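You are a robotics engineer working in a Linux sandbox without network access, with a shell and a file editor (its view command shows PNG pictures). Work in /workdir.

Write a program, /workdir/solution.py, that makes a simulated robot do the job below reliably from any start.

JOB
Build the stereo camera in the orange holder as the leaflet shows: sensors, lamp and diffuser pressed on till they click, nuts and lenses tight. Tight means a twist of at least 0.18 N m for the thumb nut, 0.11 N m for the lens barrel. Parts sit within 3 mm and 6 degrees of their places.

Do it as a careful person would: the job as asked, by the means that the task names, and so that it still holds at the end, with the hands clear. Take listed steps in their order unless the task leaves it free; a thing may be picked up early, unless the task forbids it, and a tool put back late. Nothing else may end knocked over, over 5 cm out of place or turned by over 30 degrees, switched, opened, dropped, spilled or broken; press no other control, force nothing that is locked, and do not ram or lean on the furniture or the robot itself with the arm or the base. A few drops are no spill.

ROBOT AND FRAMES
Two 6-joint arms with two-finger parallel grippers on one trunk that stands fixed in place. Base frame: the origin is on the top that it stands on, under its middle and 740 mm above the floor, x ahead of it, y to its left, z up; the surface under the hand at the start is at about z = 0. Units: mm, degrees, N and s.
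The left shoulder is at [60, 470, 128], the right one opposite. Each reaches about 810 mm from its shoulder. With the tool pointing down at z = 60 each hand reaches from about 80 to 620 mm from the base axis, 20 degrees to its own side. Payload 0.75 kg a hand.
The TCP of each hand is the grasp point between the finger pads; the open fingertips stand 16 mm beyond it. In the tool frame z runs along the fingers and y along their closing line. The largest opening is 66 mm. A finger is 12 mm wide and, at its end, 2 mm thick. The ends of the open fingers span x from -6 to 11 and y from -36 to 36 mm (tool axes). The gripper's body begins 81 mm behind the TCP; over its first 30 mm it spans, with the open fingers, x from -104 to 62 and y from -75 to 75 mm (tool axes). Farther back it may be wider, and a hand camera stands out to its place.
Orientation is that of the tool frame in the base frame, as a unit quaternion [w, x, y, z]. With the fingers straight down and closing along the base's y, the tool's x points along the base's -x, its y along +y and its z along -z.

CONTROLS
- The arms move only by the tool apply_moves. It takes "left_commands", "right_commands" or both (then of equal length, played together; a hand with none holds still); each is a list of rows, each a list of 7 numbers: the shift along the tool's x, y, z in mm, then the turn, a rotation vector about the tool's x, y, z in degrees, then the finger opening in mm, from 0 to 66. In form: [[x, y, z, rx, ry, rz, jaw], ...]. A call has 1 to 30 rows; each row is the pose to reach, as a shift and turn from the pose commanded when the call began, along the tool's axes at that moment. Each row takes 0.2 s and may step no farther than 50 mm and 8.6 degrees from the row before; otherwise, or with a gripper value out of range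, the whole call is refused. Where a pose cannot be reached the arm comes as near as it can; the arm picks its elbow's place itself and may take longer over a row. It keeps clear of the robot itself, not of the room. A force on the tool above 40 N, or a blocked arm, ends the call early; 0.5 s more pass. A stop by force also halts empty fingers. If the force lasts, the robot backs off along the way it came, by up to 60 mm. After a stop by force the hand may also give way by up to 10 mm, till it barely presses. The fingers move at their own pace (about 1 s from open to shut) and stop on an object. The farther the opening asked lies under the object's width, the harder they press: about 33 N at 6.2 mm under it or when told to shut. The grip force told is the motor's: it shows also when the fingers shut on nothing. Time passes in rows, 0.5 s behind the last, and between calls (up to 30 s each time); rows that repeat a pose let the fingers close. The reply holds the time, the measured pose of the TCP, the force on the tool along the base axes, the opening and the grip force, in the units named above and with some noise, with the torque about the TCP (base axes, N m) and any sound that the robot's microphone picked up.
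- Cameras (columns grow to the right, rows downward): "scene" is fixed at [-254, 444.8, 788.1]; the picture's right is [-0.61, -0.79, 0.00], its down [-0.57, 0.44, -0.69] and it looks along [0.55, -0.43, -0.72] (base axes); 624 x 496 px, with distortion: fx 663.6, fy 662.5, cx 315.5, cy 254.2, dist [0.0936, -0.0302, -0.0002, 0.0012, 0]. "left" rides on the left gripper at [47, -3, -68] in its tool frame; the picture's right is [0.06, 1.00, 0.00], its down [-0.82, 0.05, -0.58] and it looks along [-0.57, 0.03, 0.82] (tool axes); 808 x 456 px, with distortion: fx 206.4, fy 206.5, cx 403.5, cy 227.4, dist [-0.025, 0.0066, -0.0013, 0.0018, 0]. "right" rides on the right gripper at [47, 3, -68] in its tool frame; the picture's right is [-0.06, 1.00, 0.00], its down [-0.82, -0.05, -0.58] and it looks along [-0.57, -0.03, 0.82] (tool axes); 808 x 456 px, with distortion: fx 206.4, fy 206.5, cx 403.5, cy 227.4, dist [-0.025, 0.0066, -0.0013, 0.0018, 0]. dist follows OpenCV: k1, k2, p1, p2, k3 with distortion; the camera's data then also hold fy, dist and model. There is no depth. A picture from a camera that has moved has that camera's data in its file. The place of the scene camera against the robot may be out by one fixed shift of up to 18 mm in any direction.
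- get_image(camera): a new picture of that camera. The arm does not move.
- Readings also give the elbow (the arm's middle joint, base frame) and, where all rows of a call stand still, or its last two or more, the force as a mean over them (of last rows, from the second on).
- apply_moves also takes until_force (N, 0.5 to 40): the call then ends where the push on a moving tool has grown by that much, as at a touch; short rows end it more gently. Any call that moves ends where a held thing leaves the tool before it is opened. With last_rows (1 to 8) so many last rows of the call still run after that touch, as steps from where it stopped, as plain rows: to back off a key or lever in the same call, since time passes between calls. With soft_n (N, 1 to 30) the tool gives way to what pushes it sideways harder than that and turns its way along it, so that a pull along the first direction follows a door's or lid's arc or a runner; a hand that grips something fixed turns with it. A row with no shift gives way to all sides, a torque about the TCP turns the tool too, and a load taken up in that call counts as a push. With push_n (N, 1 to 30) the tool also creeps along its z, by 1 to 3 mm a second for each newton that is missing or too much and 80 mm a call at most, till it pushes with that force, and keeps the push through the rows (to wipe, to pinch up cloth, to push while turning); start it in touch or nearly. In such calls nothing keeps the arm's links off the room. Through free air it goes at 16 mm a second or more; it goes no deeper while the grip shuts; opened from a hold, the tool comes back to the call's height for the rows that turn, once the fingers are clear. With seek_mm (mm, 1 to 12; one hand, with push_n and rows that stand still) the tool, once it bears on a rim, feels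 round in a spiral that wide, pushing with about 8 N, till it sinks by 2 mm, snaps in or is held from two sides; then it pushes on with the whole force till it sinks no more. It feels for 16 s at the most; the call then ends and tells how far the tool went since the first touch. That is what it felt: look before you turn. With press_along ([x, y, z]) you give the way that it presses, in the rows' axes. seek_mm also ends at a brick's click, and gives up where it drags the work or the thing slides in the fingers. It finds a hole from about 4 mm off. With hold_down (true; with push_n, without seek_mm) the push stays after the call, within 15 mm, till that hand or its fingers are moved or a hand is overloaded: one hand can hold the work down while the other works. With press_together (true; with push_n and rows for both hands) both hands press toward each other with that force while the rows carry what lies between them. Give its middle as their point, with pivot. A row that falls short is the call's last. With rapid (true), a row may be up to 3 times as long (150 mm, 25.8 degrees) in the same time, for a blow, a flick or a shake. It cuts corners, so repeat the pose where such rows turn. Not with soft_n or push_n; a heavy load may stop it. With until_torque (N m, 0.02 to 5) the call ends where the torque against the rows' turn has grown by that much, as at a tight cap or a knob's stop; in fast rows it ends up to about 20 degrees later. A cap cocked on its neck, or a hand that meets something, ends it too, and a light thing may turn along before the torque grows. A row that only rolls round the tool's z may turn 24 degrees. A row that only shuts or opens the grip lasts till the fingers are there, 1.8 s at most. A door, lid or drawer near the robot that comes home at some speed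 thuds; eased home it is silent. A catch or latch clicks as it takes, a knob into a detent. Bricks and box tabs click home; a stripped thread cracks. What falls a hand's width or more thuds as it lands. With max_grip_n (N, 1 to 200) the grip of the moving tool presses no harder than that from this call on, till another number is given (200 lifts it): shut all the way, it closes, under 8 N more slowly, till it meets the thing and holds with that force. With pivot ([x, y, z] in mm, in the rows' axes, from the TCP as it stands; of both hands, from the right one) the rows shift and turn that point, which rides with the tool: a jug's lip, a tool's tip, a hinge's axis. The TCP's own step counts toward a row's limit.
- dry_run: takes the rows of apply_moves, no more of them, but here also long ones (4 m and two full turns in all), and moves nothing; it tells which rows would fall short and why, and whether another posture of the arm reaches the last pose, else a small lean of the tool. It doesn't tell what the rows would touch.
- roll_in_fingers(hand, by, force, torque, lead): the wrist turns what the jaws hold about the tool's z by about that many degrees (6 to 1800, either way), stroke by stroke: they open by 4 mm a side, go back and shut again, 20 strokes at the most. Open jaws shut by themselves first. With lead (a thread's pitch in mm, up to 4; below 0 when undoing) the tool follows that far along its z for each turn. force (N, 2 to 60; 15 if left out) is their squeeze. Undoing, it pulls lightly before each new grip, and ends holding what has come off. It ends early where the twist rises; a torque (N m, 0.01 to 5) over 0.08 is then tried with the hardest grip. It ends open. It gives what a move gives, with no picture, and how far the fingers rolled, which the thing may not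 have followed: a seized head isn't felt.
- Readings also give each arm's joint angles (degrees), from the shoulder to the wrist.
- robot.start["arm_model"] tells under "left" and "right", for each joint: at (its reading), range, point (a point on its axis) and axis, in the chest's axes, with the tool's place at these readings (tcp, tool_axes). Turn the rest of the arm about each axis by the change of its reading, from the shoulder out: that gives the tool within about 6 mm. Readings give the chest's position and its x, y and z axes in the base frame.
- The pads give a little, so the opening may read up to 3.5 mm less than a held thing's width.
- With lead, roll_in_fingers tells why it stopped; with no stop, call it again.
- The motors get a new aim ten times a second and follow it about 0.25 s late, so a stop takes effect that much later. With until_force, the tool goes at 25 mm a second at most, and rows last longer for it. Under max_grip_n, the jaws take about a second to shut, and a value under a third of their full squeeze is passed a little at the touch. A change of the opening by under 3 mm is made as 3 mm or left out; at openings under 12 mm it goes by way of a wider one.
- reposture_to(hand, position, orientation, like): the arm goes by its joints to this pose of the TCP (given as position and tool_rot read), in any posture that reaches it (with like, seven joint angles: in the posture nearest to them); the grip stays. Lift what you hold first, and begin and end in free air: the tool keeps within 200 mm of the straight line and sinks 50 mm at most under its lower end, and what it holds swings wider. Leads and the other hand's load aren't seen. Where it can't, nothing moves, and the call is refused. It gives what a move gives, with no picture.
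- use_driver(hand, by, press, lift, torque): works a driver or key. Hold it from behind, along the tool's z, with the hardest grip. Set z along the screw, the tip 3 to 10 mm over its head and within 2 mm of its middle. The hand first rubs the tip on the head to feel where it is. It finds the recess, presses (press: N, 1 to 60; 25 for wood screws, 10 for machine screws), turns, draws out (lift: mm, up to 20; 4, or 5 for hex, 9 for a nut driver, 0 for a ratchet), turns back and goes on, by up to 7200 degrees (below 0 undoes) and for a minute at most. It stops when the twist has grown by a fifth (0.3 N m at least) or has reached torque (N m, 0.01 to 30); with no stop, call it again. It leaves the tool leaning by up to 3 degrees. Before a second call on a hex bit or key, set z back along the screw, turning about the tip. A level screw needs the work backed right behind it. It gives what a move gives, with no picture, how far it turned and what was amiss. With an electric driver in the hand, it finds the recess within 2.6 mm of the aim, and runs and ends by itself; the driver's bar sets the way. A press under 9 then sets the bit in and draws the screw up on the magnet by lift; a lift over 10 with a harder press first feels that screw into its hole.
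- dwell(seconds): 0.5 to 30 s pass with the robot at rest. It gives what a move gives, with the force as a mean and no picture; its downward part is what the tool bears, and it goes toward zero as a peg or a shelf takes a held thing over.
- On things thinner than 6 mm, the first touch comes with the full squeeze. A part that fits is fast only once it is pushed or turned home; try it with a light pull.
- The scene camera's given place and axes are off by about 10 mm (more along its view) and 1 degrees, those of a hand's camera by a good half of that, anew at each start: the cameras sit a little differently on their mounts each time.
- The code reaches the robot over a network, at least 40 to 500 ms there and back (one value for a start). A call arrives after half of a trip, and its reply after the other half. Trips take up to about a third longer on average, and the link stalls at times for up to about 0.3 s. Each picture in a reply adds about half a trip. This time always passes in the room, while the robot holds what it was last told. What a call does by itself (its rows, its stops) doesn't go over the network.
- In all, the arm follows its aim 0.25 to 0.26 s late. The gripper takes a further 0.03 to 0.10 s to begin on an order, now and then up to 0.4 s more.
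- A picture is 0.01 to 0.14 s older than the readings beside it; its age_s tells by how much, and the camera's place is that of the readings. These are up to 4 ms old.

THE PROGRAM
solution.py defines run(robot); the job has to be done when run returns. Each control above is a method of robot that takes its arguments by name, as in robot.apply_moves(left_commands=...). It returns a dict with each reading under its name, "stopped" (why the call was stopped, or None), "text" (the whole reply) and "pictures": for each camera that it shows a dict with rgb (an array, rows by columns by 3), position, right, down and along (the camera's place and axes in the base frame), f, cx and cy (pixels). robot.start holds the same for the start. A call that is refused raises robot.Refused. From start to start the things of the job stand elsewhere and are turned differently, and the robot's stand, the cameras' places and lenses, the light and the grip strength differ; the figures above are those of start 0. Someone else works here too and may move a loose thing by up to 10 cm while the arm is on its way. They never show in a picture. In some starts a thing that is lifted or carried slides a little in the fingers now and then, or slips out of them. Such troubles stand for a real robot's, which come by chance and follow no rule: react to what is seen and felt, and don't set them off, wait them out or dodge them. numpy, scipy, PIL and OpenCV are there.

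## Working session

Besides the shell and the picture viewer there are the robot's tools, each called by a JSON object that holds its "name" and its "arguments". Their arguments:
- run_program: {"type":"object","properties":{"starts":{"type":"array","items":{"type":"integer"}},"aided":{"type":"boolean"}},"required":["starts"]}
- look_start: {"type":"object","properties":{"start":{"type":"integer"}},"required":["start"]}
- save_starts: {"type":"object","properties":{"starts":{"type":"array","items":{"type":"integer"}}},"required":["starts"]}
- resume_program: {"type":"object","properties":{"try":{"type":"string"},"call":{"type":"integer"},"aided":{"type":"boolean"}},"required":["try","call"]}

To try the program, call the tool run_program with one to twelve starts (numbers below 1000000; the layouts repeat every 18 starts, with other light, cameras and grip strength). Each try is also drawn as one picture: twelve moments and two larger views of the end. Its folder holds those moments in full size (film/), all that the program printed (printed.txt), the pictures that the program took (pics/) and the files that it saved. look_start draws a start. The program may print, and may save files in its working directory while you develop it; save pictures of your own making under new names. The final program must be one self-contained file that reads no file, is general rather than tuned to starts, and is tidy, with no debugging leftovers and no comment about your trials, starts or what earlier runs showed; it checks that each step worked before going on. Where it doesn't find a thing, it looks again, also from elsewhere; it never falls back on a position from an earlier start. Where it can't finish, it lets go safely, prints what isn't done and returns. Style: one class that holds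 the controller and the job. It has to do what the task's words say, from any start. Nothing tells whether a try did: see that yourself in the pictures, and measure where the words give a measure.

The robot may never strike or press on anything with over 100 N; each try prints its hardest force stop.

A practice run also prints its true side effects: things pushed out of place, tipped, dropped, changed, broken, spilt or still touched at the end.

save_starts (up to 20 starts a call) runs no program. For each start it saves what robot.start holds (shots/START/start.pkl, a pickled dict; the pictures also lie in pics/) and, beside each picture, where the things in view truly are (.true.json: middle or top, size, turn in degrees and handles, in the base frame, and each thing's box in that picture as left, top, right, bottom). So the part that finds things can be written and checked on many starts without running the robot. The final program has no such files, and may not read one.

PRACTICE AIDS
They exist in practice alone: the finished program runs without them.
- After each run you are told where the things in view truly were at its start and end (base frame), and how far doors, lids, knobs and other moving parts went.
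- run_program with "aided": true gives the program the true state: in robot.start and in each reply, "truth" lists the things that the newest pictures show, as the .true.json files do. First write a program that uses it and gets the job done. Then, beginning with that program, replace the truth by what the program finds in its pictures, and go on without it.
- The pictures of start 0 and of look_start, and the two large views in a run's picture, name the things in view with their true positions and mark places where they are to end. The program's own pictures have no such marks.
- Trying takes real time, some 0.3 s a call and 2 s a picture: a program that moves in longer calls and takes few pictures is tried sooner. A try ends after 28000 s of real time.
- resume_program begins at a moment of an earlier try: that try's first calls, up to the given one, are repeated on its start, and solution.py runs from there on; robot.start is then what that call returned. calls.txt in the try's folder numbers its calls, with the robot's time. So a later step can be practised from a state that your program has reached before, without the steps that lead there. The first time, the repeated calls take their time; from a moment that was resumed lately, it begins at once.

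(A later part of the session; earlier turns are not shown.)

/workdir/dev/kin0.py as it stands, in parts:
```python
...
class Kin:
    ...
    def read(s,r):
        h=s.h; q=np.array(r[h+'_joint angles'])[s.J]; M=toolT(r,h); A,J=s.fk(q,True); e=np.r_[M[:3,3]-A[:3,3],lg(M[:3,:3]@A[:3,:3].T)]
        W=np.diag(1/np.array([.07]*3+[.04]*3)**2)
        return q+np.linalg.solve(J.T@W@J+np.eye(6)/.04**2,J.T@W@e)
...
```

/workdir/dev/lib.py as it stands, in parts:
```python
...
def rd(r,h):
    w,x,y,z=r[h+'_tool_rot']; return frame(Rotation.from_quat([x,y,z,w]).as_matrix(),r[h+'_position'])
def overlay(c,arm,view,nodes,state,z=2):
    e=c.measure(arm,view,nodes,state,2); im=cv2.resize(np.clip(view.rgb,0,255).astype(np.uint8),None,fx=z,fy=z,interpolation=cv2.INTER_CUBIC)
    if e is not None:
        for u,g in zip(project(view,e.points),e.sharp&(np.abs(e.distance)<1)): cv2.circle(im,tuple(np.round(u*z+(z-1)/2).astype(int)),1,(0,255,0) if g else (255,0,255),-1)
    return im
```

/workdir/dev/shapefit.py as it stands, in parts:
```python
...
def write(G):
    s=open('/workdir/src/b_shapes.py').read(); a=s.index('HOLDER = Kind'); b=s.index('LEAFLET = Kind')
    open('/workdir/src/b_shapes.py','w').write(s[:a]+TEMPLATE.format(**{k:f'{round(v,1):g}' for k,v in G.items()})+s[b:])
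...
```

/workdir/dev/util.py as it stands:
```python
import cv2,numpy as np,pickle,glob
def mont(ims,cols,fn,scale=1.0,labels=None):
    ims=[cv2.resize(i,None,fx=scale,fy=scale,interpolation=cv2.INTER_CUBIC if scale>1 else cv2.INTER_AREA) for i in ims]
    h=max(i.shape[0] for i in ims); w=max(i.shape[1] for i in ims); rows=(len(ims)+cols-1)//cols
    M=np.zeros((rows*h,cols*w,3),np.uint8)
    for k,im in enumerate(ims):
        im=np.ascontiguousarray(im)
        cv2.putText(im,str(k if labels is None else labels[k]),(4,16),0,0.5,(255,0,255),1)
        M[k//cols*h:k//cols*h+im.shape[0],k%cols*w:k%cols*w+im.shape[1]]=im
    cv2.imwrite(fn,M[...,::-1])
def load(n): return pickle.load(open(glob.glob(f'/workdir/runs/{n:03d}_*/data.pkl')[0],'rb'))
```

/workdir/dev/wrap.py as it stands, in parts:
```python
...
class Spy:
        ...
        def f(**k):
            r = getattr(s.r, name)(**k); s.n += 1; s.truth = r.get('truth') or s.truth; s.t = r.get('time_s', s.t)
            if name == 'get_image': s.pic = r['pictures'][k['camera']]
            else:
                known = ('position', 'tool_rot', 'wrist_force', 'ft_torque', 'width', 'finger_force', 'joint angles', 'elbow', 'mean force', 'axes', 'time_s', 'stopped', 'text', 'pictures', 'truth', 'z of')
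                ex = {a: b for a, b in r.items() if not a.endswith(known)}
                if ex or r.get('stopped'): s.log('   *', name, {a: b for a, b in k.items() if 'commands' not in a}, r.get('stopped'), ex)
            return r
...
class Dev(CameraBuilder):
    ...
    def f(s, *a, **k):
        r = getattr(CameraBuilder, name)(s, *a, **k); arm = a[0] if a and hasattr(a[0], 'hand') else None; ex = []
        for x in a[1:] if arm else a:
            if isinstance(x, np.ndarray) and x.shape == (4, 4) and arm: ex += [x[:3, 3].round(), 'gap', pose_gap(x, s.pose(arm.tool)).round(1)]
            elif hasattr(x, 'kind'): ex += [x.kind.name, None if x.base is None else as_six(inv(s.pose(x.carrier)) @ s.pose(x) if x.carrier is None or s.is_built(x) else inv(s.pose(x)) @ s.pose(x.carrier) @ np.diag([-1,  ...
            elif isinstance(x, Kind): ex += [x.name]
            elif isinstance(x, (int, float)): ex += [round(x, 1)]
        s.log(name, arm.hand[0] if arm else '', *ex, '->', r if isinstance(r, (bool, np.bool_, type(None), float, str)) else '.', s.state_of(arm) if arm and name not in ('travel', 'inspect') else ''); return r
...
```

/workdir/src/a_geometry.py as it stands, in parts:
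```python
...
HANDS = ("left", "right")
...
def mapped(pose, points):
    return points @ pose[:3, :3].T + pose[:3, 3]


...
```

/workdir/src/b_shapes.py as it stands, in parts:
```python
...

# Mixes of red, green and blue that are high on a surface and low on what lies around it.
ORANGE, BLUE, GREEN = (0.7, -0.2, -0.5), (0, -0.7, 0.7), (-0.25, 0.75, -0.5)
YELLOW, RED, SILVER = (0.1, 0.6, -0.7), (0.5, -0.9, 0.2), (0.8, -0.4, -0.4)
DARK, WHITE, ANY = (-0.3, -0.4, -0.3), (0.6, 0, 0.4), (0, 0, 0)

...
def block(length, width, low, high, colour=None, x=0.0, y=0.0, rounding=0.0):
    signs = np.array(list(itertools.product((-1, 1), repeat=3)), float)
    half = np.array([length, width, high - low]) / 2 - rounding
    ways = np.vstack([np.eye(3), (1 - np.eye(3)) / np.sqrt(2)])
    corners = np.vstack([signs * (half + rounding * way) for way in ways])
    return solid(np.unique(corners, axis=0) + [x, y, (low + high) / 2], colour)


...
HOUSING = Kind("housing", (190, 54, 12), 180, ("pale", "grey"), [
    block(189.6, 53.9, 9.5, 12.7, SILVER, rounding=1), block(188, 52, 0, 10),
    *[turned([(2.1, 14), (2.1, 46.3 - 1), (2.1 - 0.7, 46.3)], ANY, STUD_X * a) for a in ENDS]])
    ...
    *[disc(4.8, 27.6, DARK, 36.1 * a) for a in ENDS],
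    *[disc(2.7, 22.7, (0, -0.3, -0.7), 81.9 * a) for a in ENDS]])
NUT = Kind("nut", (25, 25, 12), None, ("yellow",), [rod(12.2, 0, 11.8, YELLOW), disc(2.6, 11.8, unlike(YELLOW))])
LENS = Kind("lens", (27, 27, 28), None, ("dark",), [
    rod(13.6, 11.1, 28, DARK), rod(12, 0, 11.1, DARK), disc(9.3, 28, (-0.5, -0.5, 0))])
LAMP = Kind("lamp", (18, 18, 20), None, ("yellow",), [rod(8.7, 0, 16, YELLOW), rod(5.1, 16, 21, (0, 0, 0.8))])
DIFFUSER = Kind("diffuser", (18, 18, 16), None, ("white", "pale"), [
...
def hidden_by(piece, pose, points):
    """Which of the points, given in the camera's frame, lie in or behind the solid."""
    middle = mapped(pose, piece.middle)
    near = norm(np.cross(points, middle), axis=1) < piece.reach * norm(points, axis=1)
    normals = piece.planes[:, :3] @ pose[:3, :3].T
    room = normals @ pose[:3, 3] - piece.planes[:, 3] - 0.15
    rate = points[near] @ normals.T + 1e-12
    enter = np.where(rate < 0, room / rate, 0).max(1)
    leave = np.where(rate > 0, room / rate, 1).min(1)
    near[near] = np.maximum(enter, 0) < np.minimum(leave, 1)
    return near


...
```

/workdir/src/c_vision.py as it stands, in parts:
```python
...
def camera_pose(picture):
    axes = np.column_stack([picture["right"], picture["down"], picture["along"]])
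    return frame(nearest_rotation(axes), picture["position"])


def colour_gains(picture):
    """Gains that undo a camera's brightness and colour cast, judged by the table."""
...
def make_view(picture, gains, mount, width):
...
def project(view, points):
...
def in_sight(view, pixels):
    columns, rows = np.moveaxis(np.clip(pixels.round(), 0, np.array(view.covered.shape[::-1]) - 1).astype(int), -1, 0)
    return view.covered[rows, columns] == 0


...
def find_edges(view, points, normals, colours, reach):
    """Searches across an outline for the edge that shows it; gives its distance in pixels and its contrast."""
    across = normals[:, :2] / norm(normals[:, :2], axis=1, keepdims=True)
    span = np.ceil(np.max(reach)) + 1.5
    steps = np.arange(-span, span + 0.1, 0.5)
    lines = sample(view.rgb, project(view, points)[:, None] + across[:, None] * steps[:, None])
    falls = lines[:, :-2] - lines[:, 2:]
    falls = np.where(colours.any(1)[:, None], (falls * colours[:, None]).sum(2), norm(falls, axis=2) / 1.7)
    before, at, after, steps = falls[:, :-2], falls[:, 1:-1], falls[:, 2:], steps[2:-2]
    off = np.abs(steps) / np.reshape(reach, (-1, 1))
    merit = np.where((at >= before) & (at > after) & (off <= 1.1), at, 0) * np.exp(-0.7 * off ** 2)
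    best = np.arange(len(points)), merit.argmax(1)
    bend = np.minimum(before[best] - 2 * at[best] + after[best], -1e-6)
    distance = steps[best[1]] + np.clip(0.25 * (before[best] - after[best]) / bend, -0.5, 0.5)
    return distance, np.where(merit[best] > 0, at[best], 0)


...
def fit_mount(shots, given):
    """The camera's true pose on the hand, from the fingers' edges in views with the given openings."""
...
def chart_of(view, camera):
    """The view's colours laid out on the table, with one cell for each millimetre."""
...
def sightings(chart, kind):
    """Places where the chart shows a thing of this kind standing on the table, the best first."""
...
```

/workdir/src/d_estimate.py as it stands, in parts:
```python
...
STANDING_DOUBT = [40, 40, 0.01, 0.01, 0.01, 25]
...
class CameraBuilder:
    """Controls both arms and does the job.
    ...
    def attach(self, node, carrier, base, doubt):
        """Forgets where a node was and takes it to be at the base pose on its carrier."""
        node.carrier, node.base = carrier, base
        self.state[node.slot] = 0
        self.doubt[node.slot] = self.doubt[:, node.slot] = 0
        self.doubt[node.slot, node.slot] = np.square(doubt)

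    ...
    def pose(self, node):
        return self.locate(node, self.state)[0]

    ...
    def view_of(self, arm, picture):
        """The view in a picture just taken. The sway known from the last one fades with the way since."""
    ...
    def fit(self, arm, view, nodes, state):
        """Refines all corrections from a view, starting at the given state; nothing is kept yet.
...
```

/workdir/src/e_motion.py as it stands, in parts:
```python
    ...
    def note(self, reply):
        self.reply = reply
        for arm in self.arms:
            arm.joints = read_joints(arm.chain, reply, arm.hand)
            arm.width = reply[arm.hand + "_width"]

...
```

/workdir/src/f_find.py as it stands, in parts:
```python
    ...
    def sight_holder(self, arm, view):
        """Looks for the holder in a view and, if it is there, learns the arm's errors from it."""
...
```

```bash
cd /workdir && cat src/e_motion.py src/f_find.py src/g_pick.py; cat dev/show.py dev/lib.py
```

```text
    # ---------------------------------------------------------------------------- moving an arm

    def note(self, reply):
        self.reply = reply
        for arm in self.arms:
            arm.joints = read_joints(arm.chain, reply, arm.hand)
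            arm.width = reply[arm.hand + "_width"]

    def call(self, control, **arguments):
        self.note(getattr(self.robot, control)(**arguments))
        return self.reply

    def joints_for(self, arm, pose):
        """Joint readings at which the tool truly has the pose, or None if it is out of reach."""
        error = self.state[arm.slot]
        joints = reach(arm.chain, upright(*-error[6:]) @ pose @ inv(as_pose(self.state[arm.tool.slot])))
        return None if joints is None else joints - error[:6]

    def pose_at(self, arm, joints):
        error = self.state[arm.slot]
        return upright(*error[6:]) @ forward(arm.chain, joints + error[:6])[0] @ as_pose(self.state[arm.tool.slot])

    def send(self, arm, aims, **options):
        """Plays commanded tool poses, one a row. Tells whether all of them were played."""
        for first in range(0, len(aims), 30):
            batch = aims[first:first + 30]
            rows = [[*map(float, as_six(inv(arm.aim) @ aim)), float(arm.jaw)] for aim in batch]
            reply = self.call("apply_moves", **{arm.hand + "_commands": rows}, **options)
            arm.aim = batch[-1]
            whole = not reply["stopped"] and not any("out of reach" in key for key in reply)
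            if not whole or "push_n" in options:
                self.lose_aim(arm)
            if not whole:
                return False
        return True

    def lose_aim(self, arm):
        """After a control that steers by itself, the commanded pose can only be guessed."""
        arm.aim, arm.adrift = self.aim_for(arm, arm.joints), True

    def aim_for(self, arm, joints):
        return forward(arm.chain, joints - droop(arm.chain, joints) + arm.bias)[0]

    def regain_aim(self, arm):
        """Commands the pose that the arm stands in outright, so that the command is known again."""
        arm.bias = np.zeros(6)
        aim = self.aim_for(arm, arm.joints)
        x, y, z, w = map(float, Rotation.from_matrix(aim[:3, :3]).as_quat())
        like = np.zeros(7)
        like[arm.chain.used] = arm.joints
        try:
            self.call("reposture_to", hand=arm.hand, position=aim[:3, 3].tolist(), orientation=[w, x, y, z],
                      like=like.tolist())
        except self.robot.Refused:
            return
        arm.aim, arm.adrift = aim, False

    def follow(self, arm, path, **options):
        """Moves through joint angles, one set a row, leading each moving joint by its friction."""
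        path = np.array(path)
        ways = np.diff(path, axis=0, prepend=[arm.joints])
        moving = np.abs(ways).sum(0) > 0.08
        led = [joints + stickiness(arm.chain, joints) * np.sign(way) * moving for joints, way in zip(path, ways)]
        aims = [self.aim_for(arm, joints) for joints in [*led, led[-1], led[-1], path[-1]]]
        return self.send(arm, in_rows(arm.aim, aims), **options)

    def glide(self, arm, pose, pace=12.0, **options):
        """Moves the tool along a straight line, by about the pace in each row."""
        start = self.pose(arm.tool)
        count = int(norm(pose_gap(pose, start) / [1, 1, 1, 0.4, 0.4, 0.4]) / pace) + 2
        path = [self.joints_for(arm, between(start, pose, k / count)) for k in range(1, count + 1)]
        path = list(itertools.takewhile(lambda joints: joints is not None, path))
        return bool(path) and self.follow(arm, path, **options) and len(path) == count

    def shake(self, arm, joints, strength=1.0):
        """Rocks the joints about their goal, ever less, so that friction leaves them close to it."""
        rocked = [joints + SHAKE * strength * (-1) ** k * (1 - k / 15) for k in range(12)]
        return self.send(arm, in_rows(arm.aim, [self.aim_for(arm, step) for step in [joints, *rocked, joints]]))

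    def nudge(self, arm, pose, across=0.6, up=1.0, yaw=0.6, tries=4):
        """Brings the tool to a pose close by, within the given tolerances. Tells whether it got there."""
        for attempt in range(tries + 1):
            gap, goal = pose_gap(pose, self.pose(arm.tool)), self.joints_for(arm, pose)
            if norm(gap[:2]) < across and abs(gap[2]) < up and abs(gap[5]) < yaw:
                return True
            if goal is None or attempt == tries or not self.follow(arm, [(arm.joints + goal) / 2, goal]):
                return False
            arm.bias += np.clip(0.5 * (goal - arm.joints), -0.3, 0.3)
        return False

    def obstacles(self, ignored=()):
        """Face planes, in the base frame, of all that the hand has to keep clear of."""
        planes = [piece.planes for piece in FIXTURES]
        for node in [self.leaflet, self.holder, *self.parts]:
            if node.base is not None and not self.hand_of(node) and not any(node is other for other in ignored):
                into = inv(self.pose(node))
                planes += [piece.planes @ into for piece in node.kind.solids if piece.reach > 9]
        return planes

    def hand_of(self, part):
        return next((arm for arm in self.arms if part.carrier is arm.tool), None)

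    def held_by(self, arm):
        return next((part for part in self.parts if part.carrier is arm.tool), None)

    def hull_of(self, arm):
        """Points on the hand and on the underside of what it holds, in the tool's frame."""
        part, points = self.held_by(arm), hand_points(arm.jaw if arm.jaw > 0 else arm.width)
        if part is None:
            return points
        length, width, _ = part.kind.size
        underside = [[x, side * width / 2, 0] for x in np.linspace(-length / 2, length / 2, 7) for side in ENDS]
        return np.vstack([points, mapped(inv(self.pose(arm.tool)) @ self.pose(part), np.array(underside))])

    def within_reach(self, arm, pose, radius=600.0):
        """The pose, drawn toward the shoulder to the given radius and as far as it takes to reach it."""
        pose, foot = pose.copy(), arm.chain.points[0, :2]
        way = pose[:2, 3] - foot
        for distance in np.arange(min(radius, norm(way)), 0, -10):
            pose[:2, 3] = foot + way * distance / norm(way)
            if self.joints_for(arm, pose) is not None:
                return pose
        return None

    def above(self, arm, pose, height):
        """The pose raised toward the height, as far as the arm reaches."""
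        poses = (raised(pose, rise) for rise in np.arange(height - pose[2, 3], 0, -8))
        return next((higher for higher in poses if self.joints_for(arm, higher) is not None), pose)

    def routes(self, arm, goal):
        """Ways to the goal as joint angles at their corners: up, across and down, ever more roundabout."""
        start = self.pose(arm.tool)
        low = max(CLEAR_HEIGHT, min(start[2, 3], goal[2, 3]))
        if norm(pose_gap(goal, start)[[0, 1, 5]]) < 30:
            yield [self.joints_for(arm, goal)]
        for height, radius in ((low, 600), (low, 420), (low + 50, 320), (low + 100, 240)):
            ends = [self.above(arm, pose, height) for pose in (start, goal)]
            inner = [self.within_reach(arm, raised(pose, max(height - pose[2, 3], 0)), radius) for pose in ends]
            corners = [self.joints_for(arm, pose) for pose in (ends[0], *inner, ends[1], goal) if pose is not None]
            yield [joints for joints in corners if joints is not None]

    def travel(self, arm, goal):
        """Takes the hand to a pose by the first way that keeps clear of everything."""
        if self.joints_for(arm, goal) is None:
            return False
        if arm.adrift:
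            self.regain_aim(arm)
        obstacles, hull, best = self.obstacles(), self.hull_of(arm), (-np.inf, None)
        wanted = min(20, *(clearance(obstacles, mapped(pose, hull)) - 2 for pose in (self.pose(arm.tool), goal)))
        for corners in self.routes(arm, goal):
            path = joint_path(arm.chain, [arm.joints, *corners])
            room = clearance(obstacles, np.vstack([mapped(self.pose_at(arm, joints), hull) for joints in path]))
            if room > best[0]:
                best = room, path
            if room >= wanted:
                break
        return self.follow(arm, best[1])

    def set_jaw(self, arm, opening):
        arm.jaw = opening
        self.send(arm, [arm.aim])

    # ---------------------------------------------------------------------------- finding things

    def look(self, arm, wanted=(), view=None, state=None):
        """Fits the assembly, what the hand holds and the wanted parts to a view; gives each one's support.

        The fit is kept only if all wanted parts are where it puts them.
        """
        view = view or self.picture(arm)
        nodes = [node for node in [self.holder, *self.parts] if node.base is not None and (
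            self.is_built(node) or node.carrier is arm.tool or any(node is other for other in wanted))]
        fit = self.fit(arm, view, nodes, self.state if state is None else state)
        for node, support in zip(nodes, fit.support):
            node.support = support
        if any(node.support < LEAST_SUPPORT for node in wanted):
            return False
        self.state, self.doubt = fit.state, fit.doubt
        return True

    def is_built(self, node):
        return node is self.holder or node.carrier is not None and self.is_built(node.carrier)

    def sight_holder(self, arm, view):
        """Looks for the holder in a view and, if it is there, learns the arm's errors from it."""
        found = sightings(chart_of(view, self.pose(arm.camera)), HOLDER)
        if not found or found[0].score < 0.8 or found[0].seen < 0.7:
            return
        first, state = self.holder.base is None, self.state.copy()
        if first:
            self.attach(self.holder, None, found[0].pose, STANDING_DOUBT)
        x, y, *_, yaw = as_six(inv(self.holder.base) @ found[0].pose)
        state[self.holder.slot] = x, y, 0, 0, 0, wrapped(yaw, 180)
        if self.look(arm, [self.holder], view, state):
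            arm.oriented = True
        elif first:
            self.holder.base = None

    def is_plausible(self, chart, kind, pose):
        """Whether a loose part could stand at the pose and be seen there."""
        spot = pose[None, :3, 3] + [0, 0, 5]
        fixed = [piece.planes for piece in FIXTURES] + [HOLDER.solids[0].planes @ inv(self.pose(self.holder))]
        behind = self.leaflet.base is not None and hidden_by(
            LEAFLET.solids[0], upright(*-chart.eye) @ self.leaflet.base, spot - chart.eye)[0]
        known = any(name == kind.name and norm(place - spot) < 20 for name, place in self.decoys)
        return clearance(fixed, spot) > 4 and not behind and not known

    def take_stock(self, chart):
        """Updates from a chart where the loose parts stand."""
        loose = [part for part in self.parts if part.carrier is None]
        for part in loose:
            if part.base is not None and is_bare(chart, part.kind, self.pose(part)):
                part.base, part.score = None, 0.0
        kinds = {part.kind.name: part.kind for part in loose}.values()
        found = [(sighting, kind) for kind in kinds for sighting in sightings(chart, kind)
                 if self.is_plausible(chart, kind, sighting.pose)]
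        updated = []
        for sighting, kind in sorted(found, key=lambda entry: -entry[0].score):
            near = [part for part in loose if part.base is not None and norm(
                (self.pose(part) - sighting.pose)[:2, 3]) < (max(40, kind.size[0] / 2) if part.kind is kind else 22)]
            same = [part for part in near if part.kind is kind]
            rivals = [part for part in near if part.kind is not kind]
            part = min(same or [part for part in loose if part.kind is kind], key=lambda part: part.score)
            needed = max([part.score - 0.12 * bool(same), *(rival.score for rival in rivals)])
            if sighting.score > needed and not any(part is other for other in updated):
                for rival in rivals:
                    rival.base, rival.score = None, 0.0
                self.attach(part, None, sighting.pose, STANDING_DOUBT)
                part.score, part.seen_in = sighting.score, chart
                updated.append(part)

    def side_pose(self, arm, x, y, z, yaw):
        side = np.sign(arm.chain.points[0, 1])
        return self.within_reach(arm, pointing_down(x, y * side, z, yaw * side))

    def survey(self):
        """Finds the holder, the leaflet and the parts, and learns both arms' errors on the way."""
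        shots = []
        for stop in [None, *OVERVIEW, *SECOND_LOOKS]:
            if len(shots) > 2 * len(OVERVIEW) and all(arm.oriented for arm in self.arms):
                break
            for arm in self.arms:
                if stop:
                    self.travel(arm, self.side_pose(arm, *stop))
                view = self.picture(arm) if stop else self.view_of(arm, self.robot.start["pictures"][arm.hand])
                self.sight_holder(arm, view)
                shots.append((arm, view, arm.joints))
        if self.holder.base is None:
            return False
        charts = [chart_of(view, self.pose_at(arm, joints) @ arm.camera.base) for arm, view, joints in shots]
        leaflet = find_leaflet(charts)
        if leaflet.score > 0.2:
            self.attach(self.leaflet, None, leaflet.pose, STANDING_DOUBT)
        for chart in charts:
            self.take_stock(chart)
        return True

    def make_room(self, arm):
        """Takes the other hand out of the way."""
        for other in self.arms:
            parking = self.side_pose(other, *PARKING)
            if other is not arm and norm((self.pose(other.tool) - parking)[:3, 3]) > 60:
                self.travel(other, parking)

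    def viewpoint(self, arm, pose, height):
        """A clear pose from which the camera looks down on a place, near the hand's present yaw."""
        obstacles, hull, present = self.obstacles(), self.hull_of(arm), yaw_of(self.pose(arm.tool))
        for rise, change in itertools.product((0, 40, 90), (0, 30, -30, 60, -60, 90, -90, 135, -135, 180)):
            goal = self.within_reach(arm, pointing_down(*pose[:2, 3], height + rise, present + change) @ upright(-15))
            if goal is not None and clearance(obstacles, mapped(goal, hull)) > 25 and abs(self.joints_for(arm, goal)[5]) < 140:
                return goal
        return None

    def inspect(self, arm, part):
        """Looks at a loose part from above and measures its pose. Tells whether it was there."""
        for height in (170, 210) if part.kind.size[0] > 50 else (CLEAR_HEIGHT, 170):
            expected = self.pose(part)
            goal = self.viewpoint(arm, expected, height)
            if goal is None or not self.travel(arm, goal):
                continue
            view = self.picture(arm)
            chart = chart_of(view, self.pose(arm.camera))
            part.score = 0.0
            self.take_stock(chart)
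            if part.base is None:
                return False
            for twist in (0, 30, 60) if part.kind is SENSOR else (0,):
                self.attach(part, None, self.pose(part) @ upright(yaw=twist), STANDING_DOUBT)
                if part.score > 0 and self.look(arm, [part], view):
                    return True
        self.decoys.append((part.kind.name, self.pose(part)[:3, 3]))
        part.base, part.score = None, 0.0
        return False

    # --------------------------------------------------------------------------- taking a part

    def choose_grasp(self, arm, kind, pose, ignored=()):
        """The best tool pose for holding a part that has the pose, or None if the arm has none."""
        grip, present = GRIPS[kind.name], arm.joints[5]
        obstacles, hull, options = self.obstacles(ignored), hand_points(min(grip.width + 14, 66)), []
        for yaw in grip.yaws:
            grasp = pose @ pointing_down(0, 0, grip.tips + TIP, yaw)
            room = clearance(obstacles, mapped(grasp, hull))
            joints = self.joints_for(arm, raised(grasp, kind.size[2] + 15)) if room > 1 else None
            if joints is not None and self.joints_for(arm, grasp) is not None:
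                options.append((min(room, 20) - 0.03 * abs(joints[5] - present) - 0.02 * abs(joints[5]), grasp))
        return max(options, key=lambda option: option[0])[1] if options else None

    def pick(self, arm, part):
        """Takes a part that was just measured off the table. Tells whether the hand holds it."""
        grip = GRIPS[part.kind.name]
        grasp = self.choose_grasp(arm, part.kind, self.pose(part), [part])
        if grasp is None:
            return False
        on_part, rise = inv(self.pose(part)) @ grasp, part.kind.size[2] + 12 if part.kind is not BOARD else 25
        arm.jaw = min(grip.width + 14, 66)
        if not self.travel(arm, raised(grasp, rise)):
            return False
        self.attach(part, None, self.pose(part), [3, 3, 0.01, 0.01, 0.01, 3 if part.kind.period else 0.01])
        if not self.look(arm, [part]):
            return False
        grasp = self.pose(part) @ on_part
        self.nudge(arm, raised(grasp, rise), across=1.5, up=5, yaw=2, tries=2)
        self.glide(arm, raised(grasp, 2), pace=6)
        if self.nudge(arm, grasp, across=0.9, up=0.9, yaw=1.5, tries=5) or norm(pose_gap(grasp, self.pose(arm.tool))[:3]) < 2.2:
            self.set_jaw(arm, 0)
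        if not -4.5 < arm.width - grip.width < 2.5:
            self.let_go(arm, grip.width + 14)
            return False
        hold = inv(self.pose(arm.tool)) @ self.pose(part)
        centred = upright(hold[0, 3], 0, hold[2, 3]) @ frame(inv(on_part)[:3, :3])
        self.attach(part, arm.tool, centred, HELD_DOUBT if part.kind.period else [*HELD_DOUBT[:5], 0.01])
        self.glide(arm, self.above(arm, self.pose(arm.tool), 60), pace=8)
        return True

    def let_go(self, arm, opening):
        """Opens the fingers and draws them straight up."""
        self.set_jaw(arm, min(opening, 66))
        here = self.pose(arm.tool)
        self.glide(arm, self.above(arm, here, max(here[2, 3] + 35, 90)), pace=8)
import sys,pickle,glob,cv2,numpy as np
from util import mont
# show.py run x0,y0,w,h zoom cols n1 n2 ...
d=glob.glob(f'/workdir/runs/{sys.argv[1]}*')[0]; x,y,w,h=map(int,sys.argv[2].split(',')); z=float(sys.argv[3]); ims=[]; L=[]
for n in sys.argv[5:]:
    dd=d
    if ':' in n: dd=glob.glob(f'/workdir/runs/{n.split(":")[0]}*')[0]; n=n.split(':')[1]
    r=pickle.load(open(f'{dd}/fit{int(n.rstrip("r")):04d}.pkl','rb')); im=cv2.resize(r['rgb'][y:y+h,x:x+w],None,fx=z,fy=z,interpolation=cv2.INTER_CUBIC)
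    if r['dots'] and not n.endswith('r'):
        for u,g in zip(*r['dots']): cv2.circle(im,tuple(np.round((u-[x,y])*z+(z-1)/2).astype(int)),1,(0,255,0) if g else (255,0,255),-1)
    ims.append(im); L.append(n)
mont(ims,int(sys.argv[4]),'/workdir/v/a.png',labels=L)
import sys,glob,pickle,time,json
sys.path.insert(0,'/workdir/dev')
from util import mont,load
for f in sorted(glob.glob('/workdir/src/[a-z]_*.py')): exec(compile(open(f).read(),f,'exec'))
np.set_printoptions(precision=2,suppress=True,linewidth=200)
NAMES={'camera housing':HOUSING,'camera board':BOARD,'camera cover':COVER,'image sensor':SENSOR,'thumb nut':NUT,'lens barrel':LENS,'fill lamp':LAMP,'lamp diffuser':DIFFUSER,'camera leaflet':LEAFLET}
def rd(r,h):
    w,x,y,z=r[h+'_tool_rot']; return frame(Rotation.from_quat([x,y,z,w]).as_matrix(),r[h+'_position'])
def overlay(c,arm,view,nodes,state,z=2):
    e=c.measure(arm,view,nodes,state,2); im=cv2.resize(np.clip(view.rgb,0,255).astype(np.uint8),None,fx=z,fy=z,interpolation=cv2.INTER_CUBIC)
    if e is not None:
        for u,g in zip(project(view,e.points),e.sharp&(np.abs(e.distance)<1)): cv2.circle(im,tuple(np.round(u*z+(z-1)/2).astype(int)),1,(0,255,0) if g else (255,0,255),-1)
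    return im
```

```bash
cd /workdir/dev && python3 show.py 009 200,0,400,330 2 2 17 19
```

```text
(no output)
```

View /workdir/v/a.png

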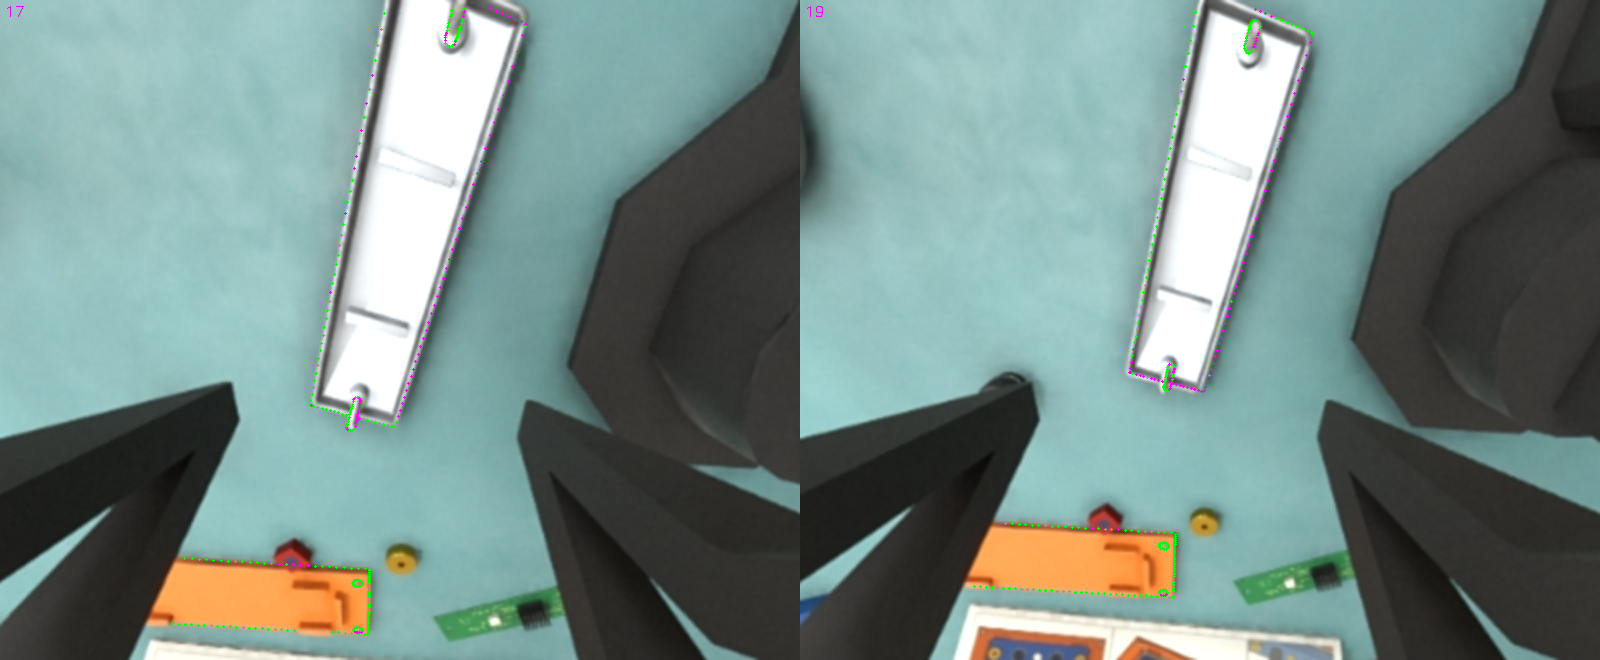

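```bash
cd /workdir/dev && cat > prof.py <<'E'
from lib import *
r=pickle.load(open('/workdir/runs/009_start1/fit0017.pkl','rb'))
im=r['rgb'].astype(float)
for y in (60,120,180):
    row=im[y-1:y+2,350:470].mean(0)
    s=row@np.array([.8,-.4,-.4]); 
    idx=np.where(s>-10)[0]
    a,b=idx[0],idx[-1]
    print(y,'L'); print(row[a-5:a+9].T.round().astype(int)); print(s[a-5:a+9].round())
    print(y,'R'); print(row[b-9:b+8].T.round().astype(int)); print(s[b-9:b+8].round())
E
python3 prof.py; python3 show.py 009 345,130,80,90 9 2 17r 17
```

```text
Traceback (most recent call last):
  File "/workdir/dev/prof.py", line 1, in <module>
    from lib import *
  File "/workdir/dev/lib.py", line 4, in <module>
    for f in sorted(glob.glob('/workdir/src/[a-z]_*.py')): exec(compile(open(f).read(),f,'exec'))
                                                                ~~~~~~~^^^^^^^^^^^^^^^^^^^^^^^^^
  File "/workdir/src/e_motion.py", line 4
    def note(self, reply):
IndentationError: unexpected indent
```

View /workdir/v/a.png

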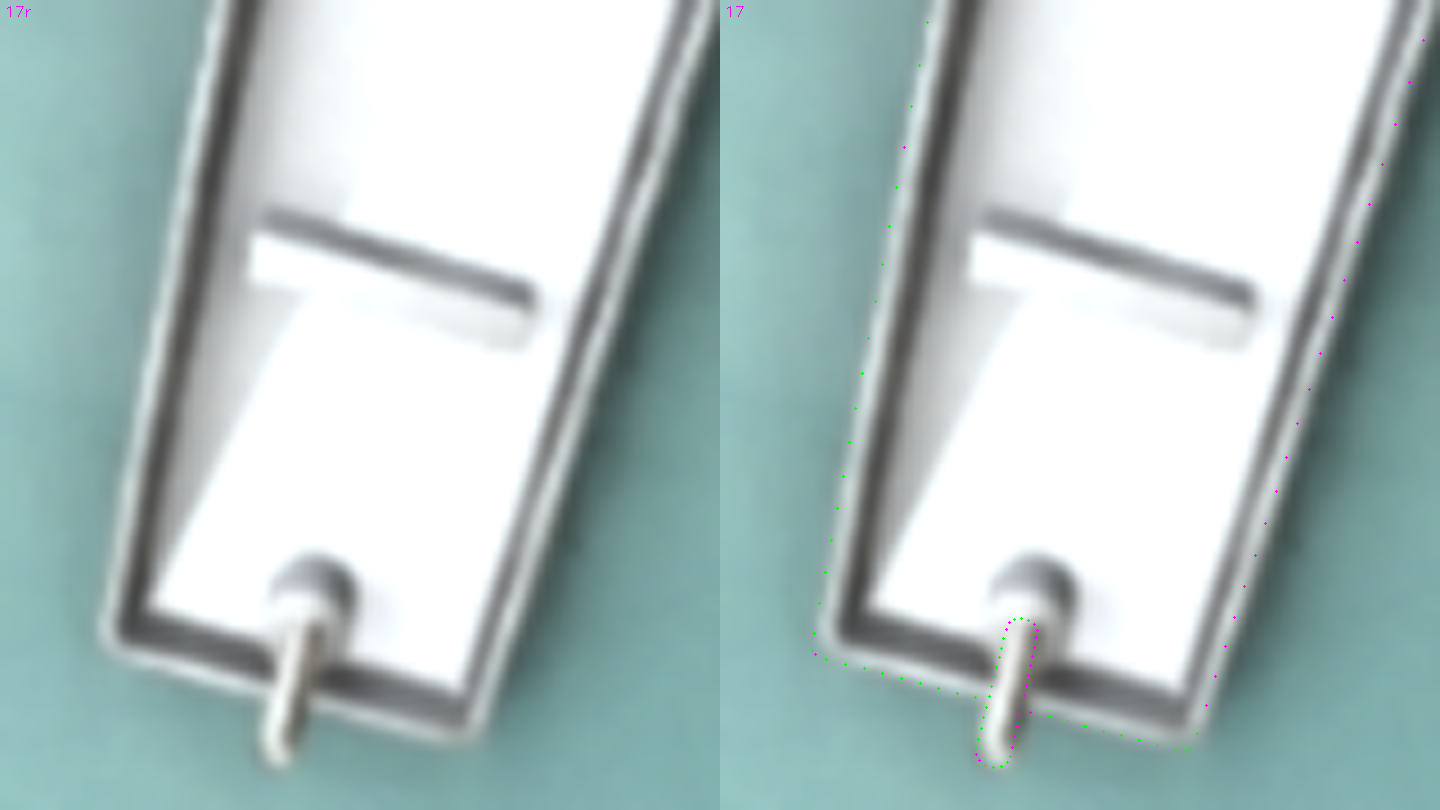

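```bash
cd /workdir/dev && sed -i "s|^for f in sorted.*|exec(compile(''.join(open(f).read() for f in sorted(glob.glob('/workdir/src/[a-z]_*.py'))),'src','exec'))|" lib.py && ls /workdir/runs /workdir/runs/007_start19 /workdir/runs/004* | head -80; cat t_det.py; cat exp6.py
```

```text
/workdir/runs:
002_start1
003_start0
004_start0
005_start0
005_start2
006_start0
007_start19
007_start21
007_start23
007_start25
007_start27
007_start29
007_start32
007_start33
008_start0
008_start21
009_start1

/workdir/runs/004_start0:
calls.txt
data.pkl
film
film.png
pics
printed.txt
solution.py

/workdir/runs/007_start19:
calls.txt
data.pkl
film
film.png
pics
printed.txt
solution.py
from lib import *
for s in map(int,sys.argv[1:]):
    st,out=pickle.load(open(f'/workdir/runs/007_start{s}/data.pkl','rb'))
    truth={}
    for o in out:
        for t in (o[3] or []): truth[(t['name'],tuple(t['centre'][:2]))]=t
    got={}; false=[]; charts=[]; t0=time.time()
    for h in HANDS:
        p0=st['pictures'][h]; given=inv(rd(st,h))@camera_pose(p0); g=colour_gains(p0)
        shots=[(p0,st)]+[(o[1],o[2]) for o in out if o[0]==h]
        m=fit_mount([(make_view(p,g,given,r[h+'_width']),r[h+'_width']) for p,r in shots[:1]],given)
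        for i,(p,r) in enumerate(shots):
            v=make_view(p,g,m,r[h+'_width']); ch=chart_of(v,rd(r,h)@m); charts.append(ch)
            for kind in (HOLDER,HOUSING,BOARD,COVER,SENSOR,NUT,LENS,LAMP,DIFFUSER):
                for f in sightings(ch,kind):
                    c=f.pose[:2,3]
                    ts=[(norm(np.array(k[1])-c),k) for k in truth if NAMES[k[0]] is kind]; d,k=min(ts) if ts else (999,None)
                    if kind is HOLDER: got.setdefault(('holder',),[]).append(f.score)
                    elif d<45: got.setdefault((kind.name,k[1]),[]).append(f.score)
                    else: false.append((round(f.score,2),kind.name,h[0]+str(i),*c.round().astype(int).tolist()))
    for k in truth:
        if 'leaf' not in k[0]: got.setdefault((NAMES[k[0]].name,k[1]),[])
    L=find_leaflet(charts); T=[t for k,t in truth.items() if 'leaf' in k[0]][0]
    print(s,round(time.time()-t0,1),'leaflet',round(L.score,2),mapped(L.pose,np.array([0,96,0]))[:2]-T['centre'][:2],round(yaw_of(L.pose)-T['yaw']))
    print('  ',*[f'{k[0]}:{max(got[k],default=0):.2f}x{len(got[k])}' for k in sorted(got,key=str)])
    print('   false',*[' '.join(map(str,[f'{f[0]:.2f}',*f[1:]]))+';' for f in sorted(false)[::-1][:5]])

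import pickle,time,os
np.set_printoptions(precision=2,suppress=True,linewidth=200)
def run(robot):
    c=CameraBuilder(robot); arm=c.arms[0]; rng=np.random.default_rng(0); log=[]
    print('files',os.getcwd(),os.path.exists('/workdir/NOTES.md'))
    def call(name,**k):
        r=getattr(robot,name)(**k); c.note(r); return r
    def fk(q): return forward(arm.chain,q)[0]
    def play(qs,**k):
        r=call('apply_moves',left_commands=[[*map(float,as_six(inv(arm.aim)@fk(q))),40.] for q in qs],**k); arm.aim=fk(qs[-1]); return r
    def sync(M):
        q=inverse(arm.chain,M,arm.joints); x,y,z,w=Rotation.from_matrix(M[:3,:3]).as_quat(); t=c.reply['time_s']; t0=time.time()
        r=call('reposture_to',hand='left',position=list(map(float,M[:3,3])),orientation=[w,x,y,z],like=list(map(float,np.insert(q,2,0)))); arm.aim=M
        print('sync',round(r['time_s']-t,1),round(time.time()-t0,1),arm.joints-q,r['stopped']); return q
    A=np.array([.75,3,-1.5,1,-1.2,1.2]); B=np.array([.2,1.25,.5,.37,.37,.37])
    def dither(q,n=12): play([q]+[q+A*(-1)**j*(1-.8*j/n) for j in range(n)]+[q]); return arm.joints-q
    for P in((340,20,90),(230,250,70),(420,120,70)):
        q0=sync(pointing_down(*P,-20)); print('dither',dither(q0),dither(q0)); 
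        def test(name,f,dz):
            out=[]
            for rep in range(3):
                q=inverse(arm.chain,pointing_down(*(np.array(P)+rng.normal(size=3)*3),-20),q0); sag=dither(q); qa=arm.joints.copy(); qb=inverse(arm.chain,raised(fk(qa),-dz),qa)
                if name=='arc': qb=qa+np.eye(6)[1]*dz/norm(fk(qa)[:2,3]-[60,470])/RAD
                f(q,qb-qa); e=pose_gap(fk(arm.joints),fk(qb)); out.append(e); log.append((name,dz,qa,qb,arm.joints.copy(),sag))
                if name=='push': sync(fk(q))
            print(name,dz,'|',*[np.r_[o[:3],o[5]].round(1) for o in out],'q',(arm.joints-qb).round(2))
        lin=lambda d,n:[d*(i+1)/n for i in range(n)]
        ff=lambda d:B*np.sign(d)*(np.abs(d)>.03)
        test('plain',lambda q,d:play([q+x for x in lin(d,5)]),20)
        test('ff',lambda q,d:play([q+x+ff(d) for x in lin(d,5)]+[q+d+ff(d)]*2+[q+d]),20)
        test('ff',lambda q,d:play([q+x+ff(d) for x in lin(d,4)]+[q+d+ff(d)]*2+[q+d]),6)
        test('arc',lambda q,d:play([q+x+ff(d) for x in lin(d,4)]+[q+d+ff(d)]*2+[q+d]),8)
        for k in(.35,.55):
            test(f'dith{k}',lambda q,d:play([q+x+A*k*(-1)**i for i,x in enumerate(lin(d,10)+[d]*4)]+[q+d]),20)
        test('push',lambda q,d:play([q]*5,push_n=4),20)
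    pickle.dump(log,open('data.pkl','wb'))
```

```bash
cd /workdir/dev && cat > t_hous.py <<'E'
from lib import *
ims=[];L=[]
for s in (19,21,23,25,27,29,32,33):
    st,out=pickle.load(open(f'/workdir/runs/007_start{s}/data.pkl','rb'))
    T=[t for o in out for t in (o[3] or []) if 'housing' in t['name']]
    if not T: continue
    c=np.array(T[0]['centre']); best=[]
    for h in HANDS:
        p0=st['pictures'][h]; given=inv(rd(st,h))@camera_pose(p0); g=colour_gains(p0)
        m=fit_mount([(make_view(p0,g,given,66),66)],given)
        for p,r in [(p0,st)]+[(o[1],o[2]) for o in out if o[0]==h]:
            v=make_view(p,g,m,66); cam=rd(r,h)@m; q=mapped(inv(cam),c); u=project(v,q)
            if q[2]>30 and 40<u[1]<330 and 80<u[0]<720 and in_sight(v,u): best.append((norm(q),v,u))
    for d,v,u in sorted(best,key=lambda b:b[0])[:2]:
        ims.append(cv2.resize(cv2.getRectSubPix(np.clip(v.rgb,0,255).astype(np.uint8),(150,150),tuple(map(float,u))),None,fx=2.6,fy=2.6,interpolation=cv2.INTER_CUBIC)); L.append(f'{s} {d:.0f}')
mont(ims,4,'/workdir/v/a.png',labels=L)
E
python3 t_hous.py
```

```text
(no output)
```

View /workdir/v/a.png

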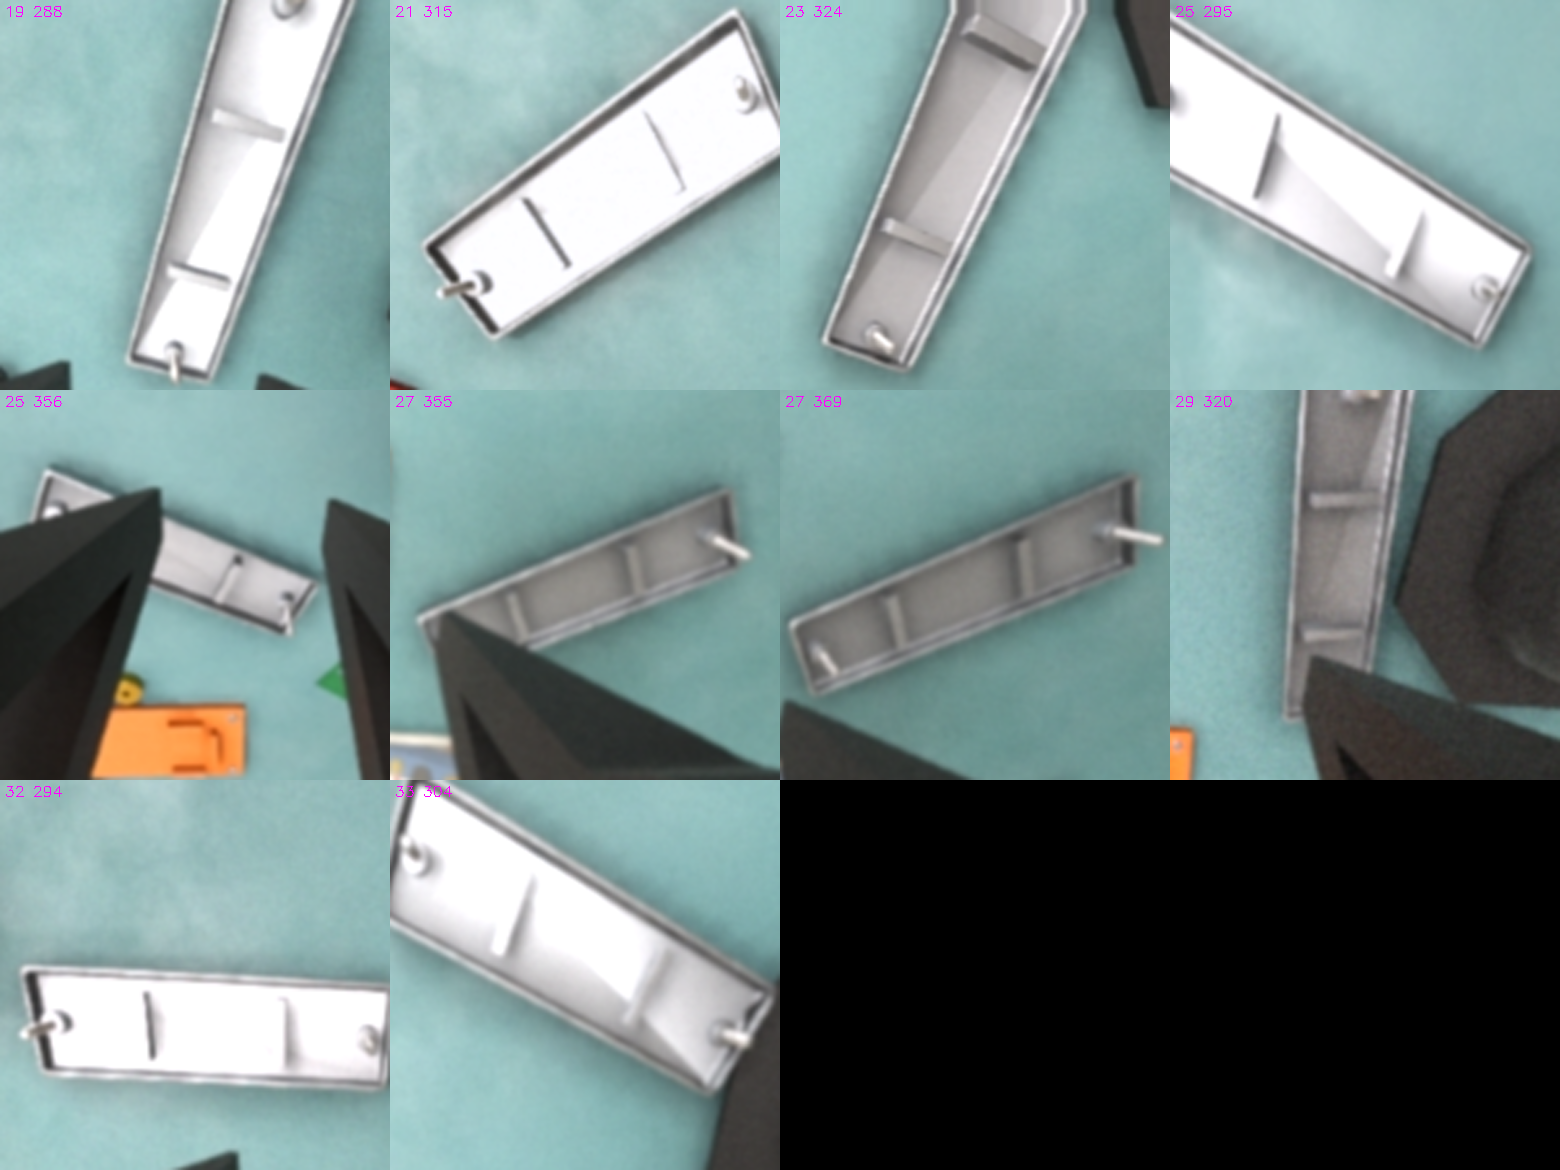

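```bash
cd /workdir && python3 - <<'E'
import re
p='src/b_shapes.py'; s=open(p).read()
s=s.replace('''# Mixes of red, green and blue that are high on a surface and low on what lies around it.
ORANGE, BLUE, GREEN = (0.7, -0.2, -0.5), (0, -0.7, 0.7), (-0.25, 0.75, -0.5)
YELLOW, RED, SILVER = (0.1, 0.6, -0.7), (0.5, -0.9, 0.2), (0.8, -0.4, -0.4)
DARK, WHITE, ANY = (-0.3, -0.4, -0.3), (0.6, 0, 0.4), (0, 0, 0)''','''# Mixes of red, green, blue and paleness that are high on a surface and low on what lies around it.
ORANGE, BLUE, GREEN = (0.7, -0.2, -0.5, 0), (0, -0.7, 0.7, 0), (-0.25, 0.75, -0.5, 0)
YELLOW, RED, SILVER = (0.1, 0.6, -0.7, 0), (0.5, -0.9, 0.2, 0), (0, 0, 0, 0.7)
DARK, WHITE, ANY = (-0.3, -0.4, -0.3, 0), (0.6, 0, 0.4, 0), (0, 0, 0, 0)''')
s=s.replace("(0, -0.3, -0.7)","(0, -0.3, -0.7, 0)").replace("(-0.5, -0.5, 0))","(-0.5, -0.5, 0, 0))").replace("(0, 0, 0.8))","(0, 0, 0.8, 0))")
s=s.replace("block(189.6, 53.9, 9.5, 12.7, SILVER, rounding=1), block(188, 52, 0, 10),","block(190, 54, 11.99, 12, SILVER), block(190, 54, 0, 5),")
s=s.replace('''    middle = mapped(pose, piece.middle)
    near = norm(np.cross(points, middle), axis=1) < piece.reach * norm(points, axis=1)''','''    middle = mapped(pose, piece.middle)
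    near = norm(np.cross(points, middle), axis=1) < piece.reach * norm(points, axis=1)''')
open(p,'w').write(s)
p='src/c_vision.py'; s=open(p).read()
s=s.replace('''    falls = lines[:, :-2] - lines[:, 2:]
    falls = np.where(colours.any(1)[:, None], (falls * colours[:, None]).sum(2), norm(falls, axis=2) / 1.7)''','''    lines = np.dstack([lines, lines.min(2) - np.ptp(lines, axis=2)])
    falls = lines[:, :-2] - lines[:, 2:]
    falls = np.where(colours.any(1)[:, None], (falls * colours[:, None]).sum(2), norm(falls, axis=2) / 2)''')
open(p,'w').write(s)
E
cat > dev/t_hous2.py <<'E'
from lib import *
from types import SimpleNamespace as NS
ims=[];L=[]
for s in (19,21,23,25,27,29,32,33):
    st,out=pickle.load(open(f'/workdir/runs/007_start{s}/data.pkl','rb'))
    T=[t for o in out for t in (o[3] or []) if 'housing' in t['name']]
    c=CameraBuilder(NS(start=st)); ctr=np.array(T[0]['centre']); res=[]
    for arm in c.arms:
        h=arm.hand
        for p,r in [(st['pictures'][h],st)]+[(o[1],o[2]) for o in out if o[0]==h]:
            c.note(r); v=c.view_of(arm,p); c.sight_holder(arm,v)
    for arm in c.arms:
        h=arm.hand
        for p,r in [(o[1],o[2]) for o in out if o[0]==h]:
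            c.note(r); v=c.view_of(arm,p); f=[x for x in sightings(chart_of(v,c.pose(arm.camera)),HOUSING) if norm(x.pose[:2,3]-ctr[:2])<50]
            if not f: continue
            P=c.parts[0]; c.attach(P,None,f[0].pose,STANDING_DOUBT); F=c.fit(arm,v,[P],c.state); res.append(round(F.support[0],2))
            if len(ims)<12:
                u=project(v,mapped(inv(c.pose(arm.camera)),ctr)); ims.append(cv2.getRectSubPix(overlay(c,arm,v,[P],F.state),(390,390),tuple(map(float,u*2)))); L.append(f'{s} {F.support[0]:.2f}')
    print(s,res)
mont(ims,4,'/workdir/v/a.png',labels=L)
E
cd dev; python3 t_hous2.py
```

```text
19 [np.float64(0.81)]
21 [np.float64(0.64), np.float64(0.87)]
23 [np.float64(0.84), np.float64(0.95)]
25 [np.float64(0.86), np.float64(0.88), np.float64(0.86)]
27 [np.float64(0.77), np.float64(0.91)]
29 [np.float64(0.92)]
32 [np.float64(0.63)]
33 [np.float64(0.92)]
```

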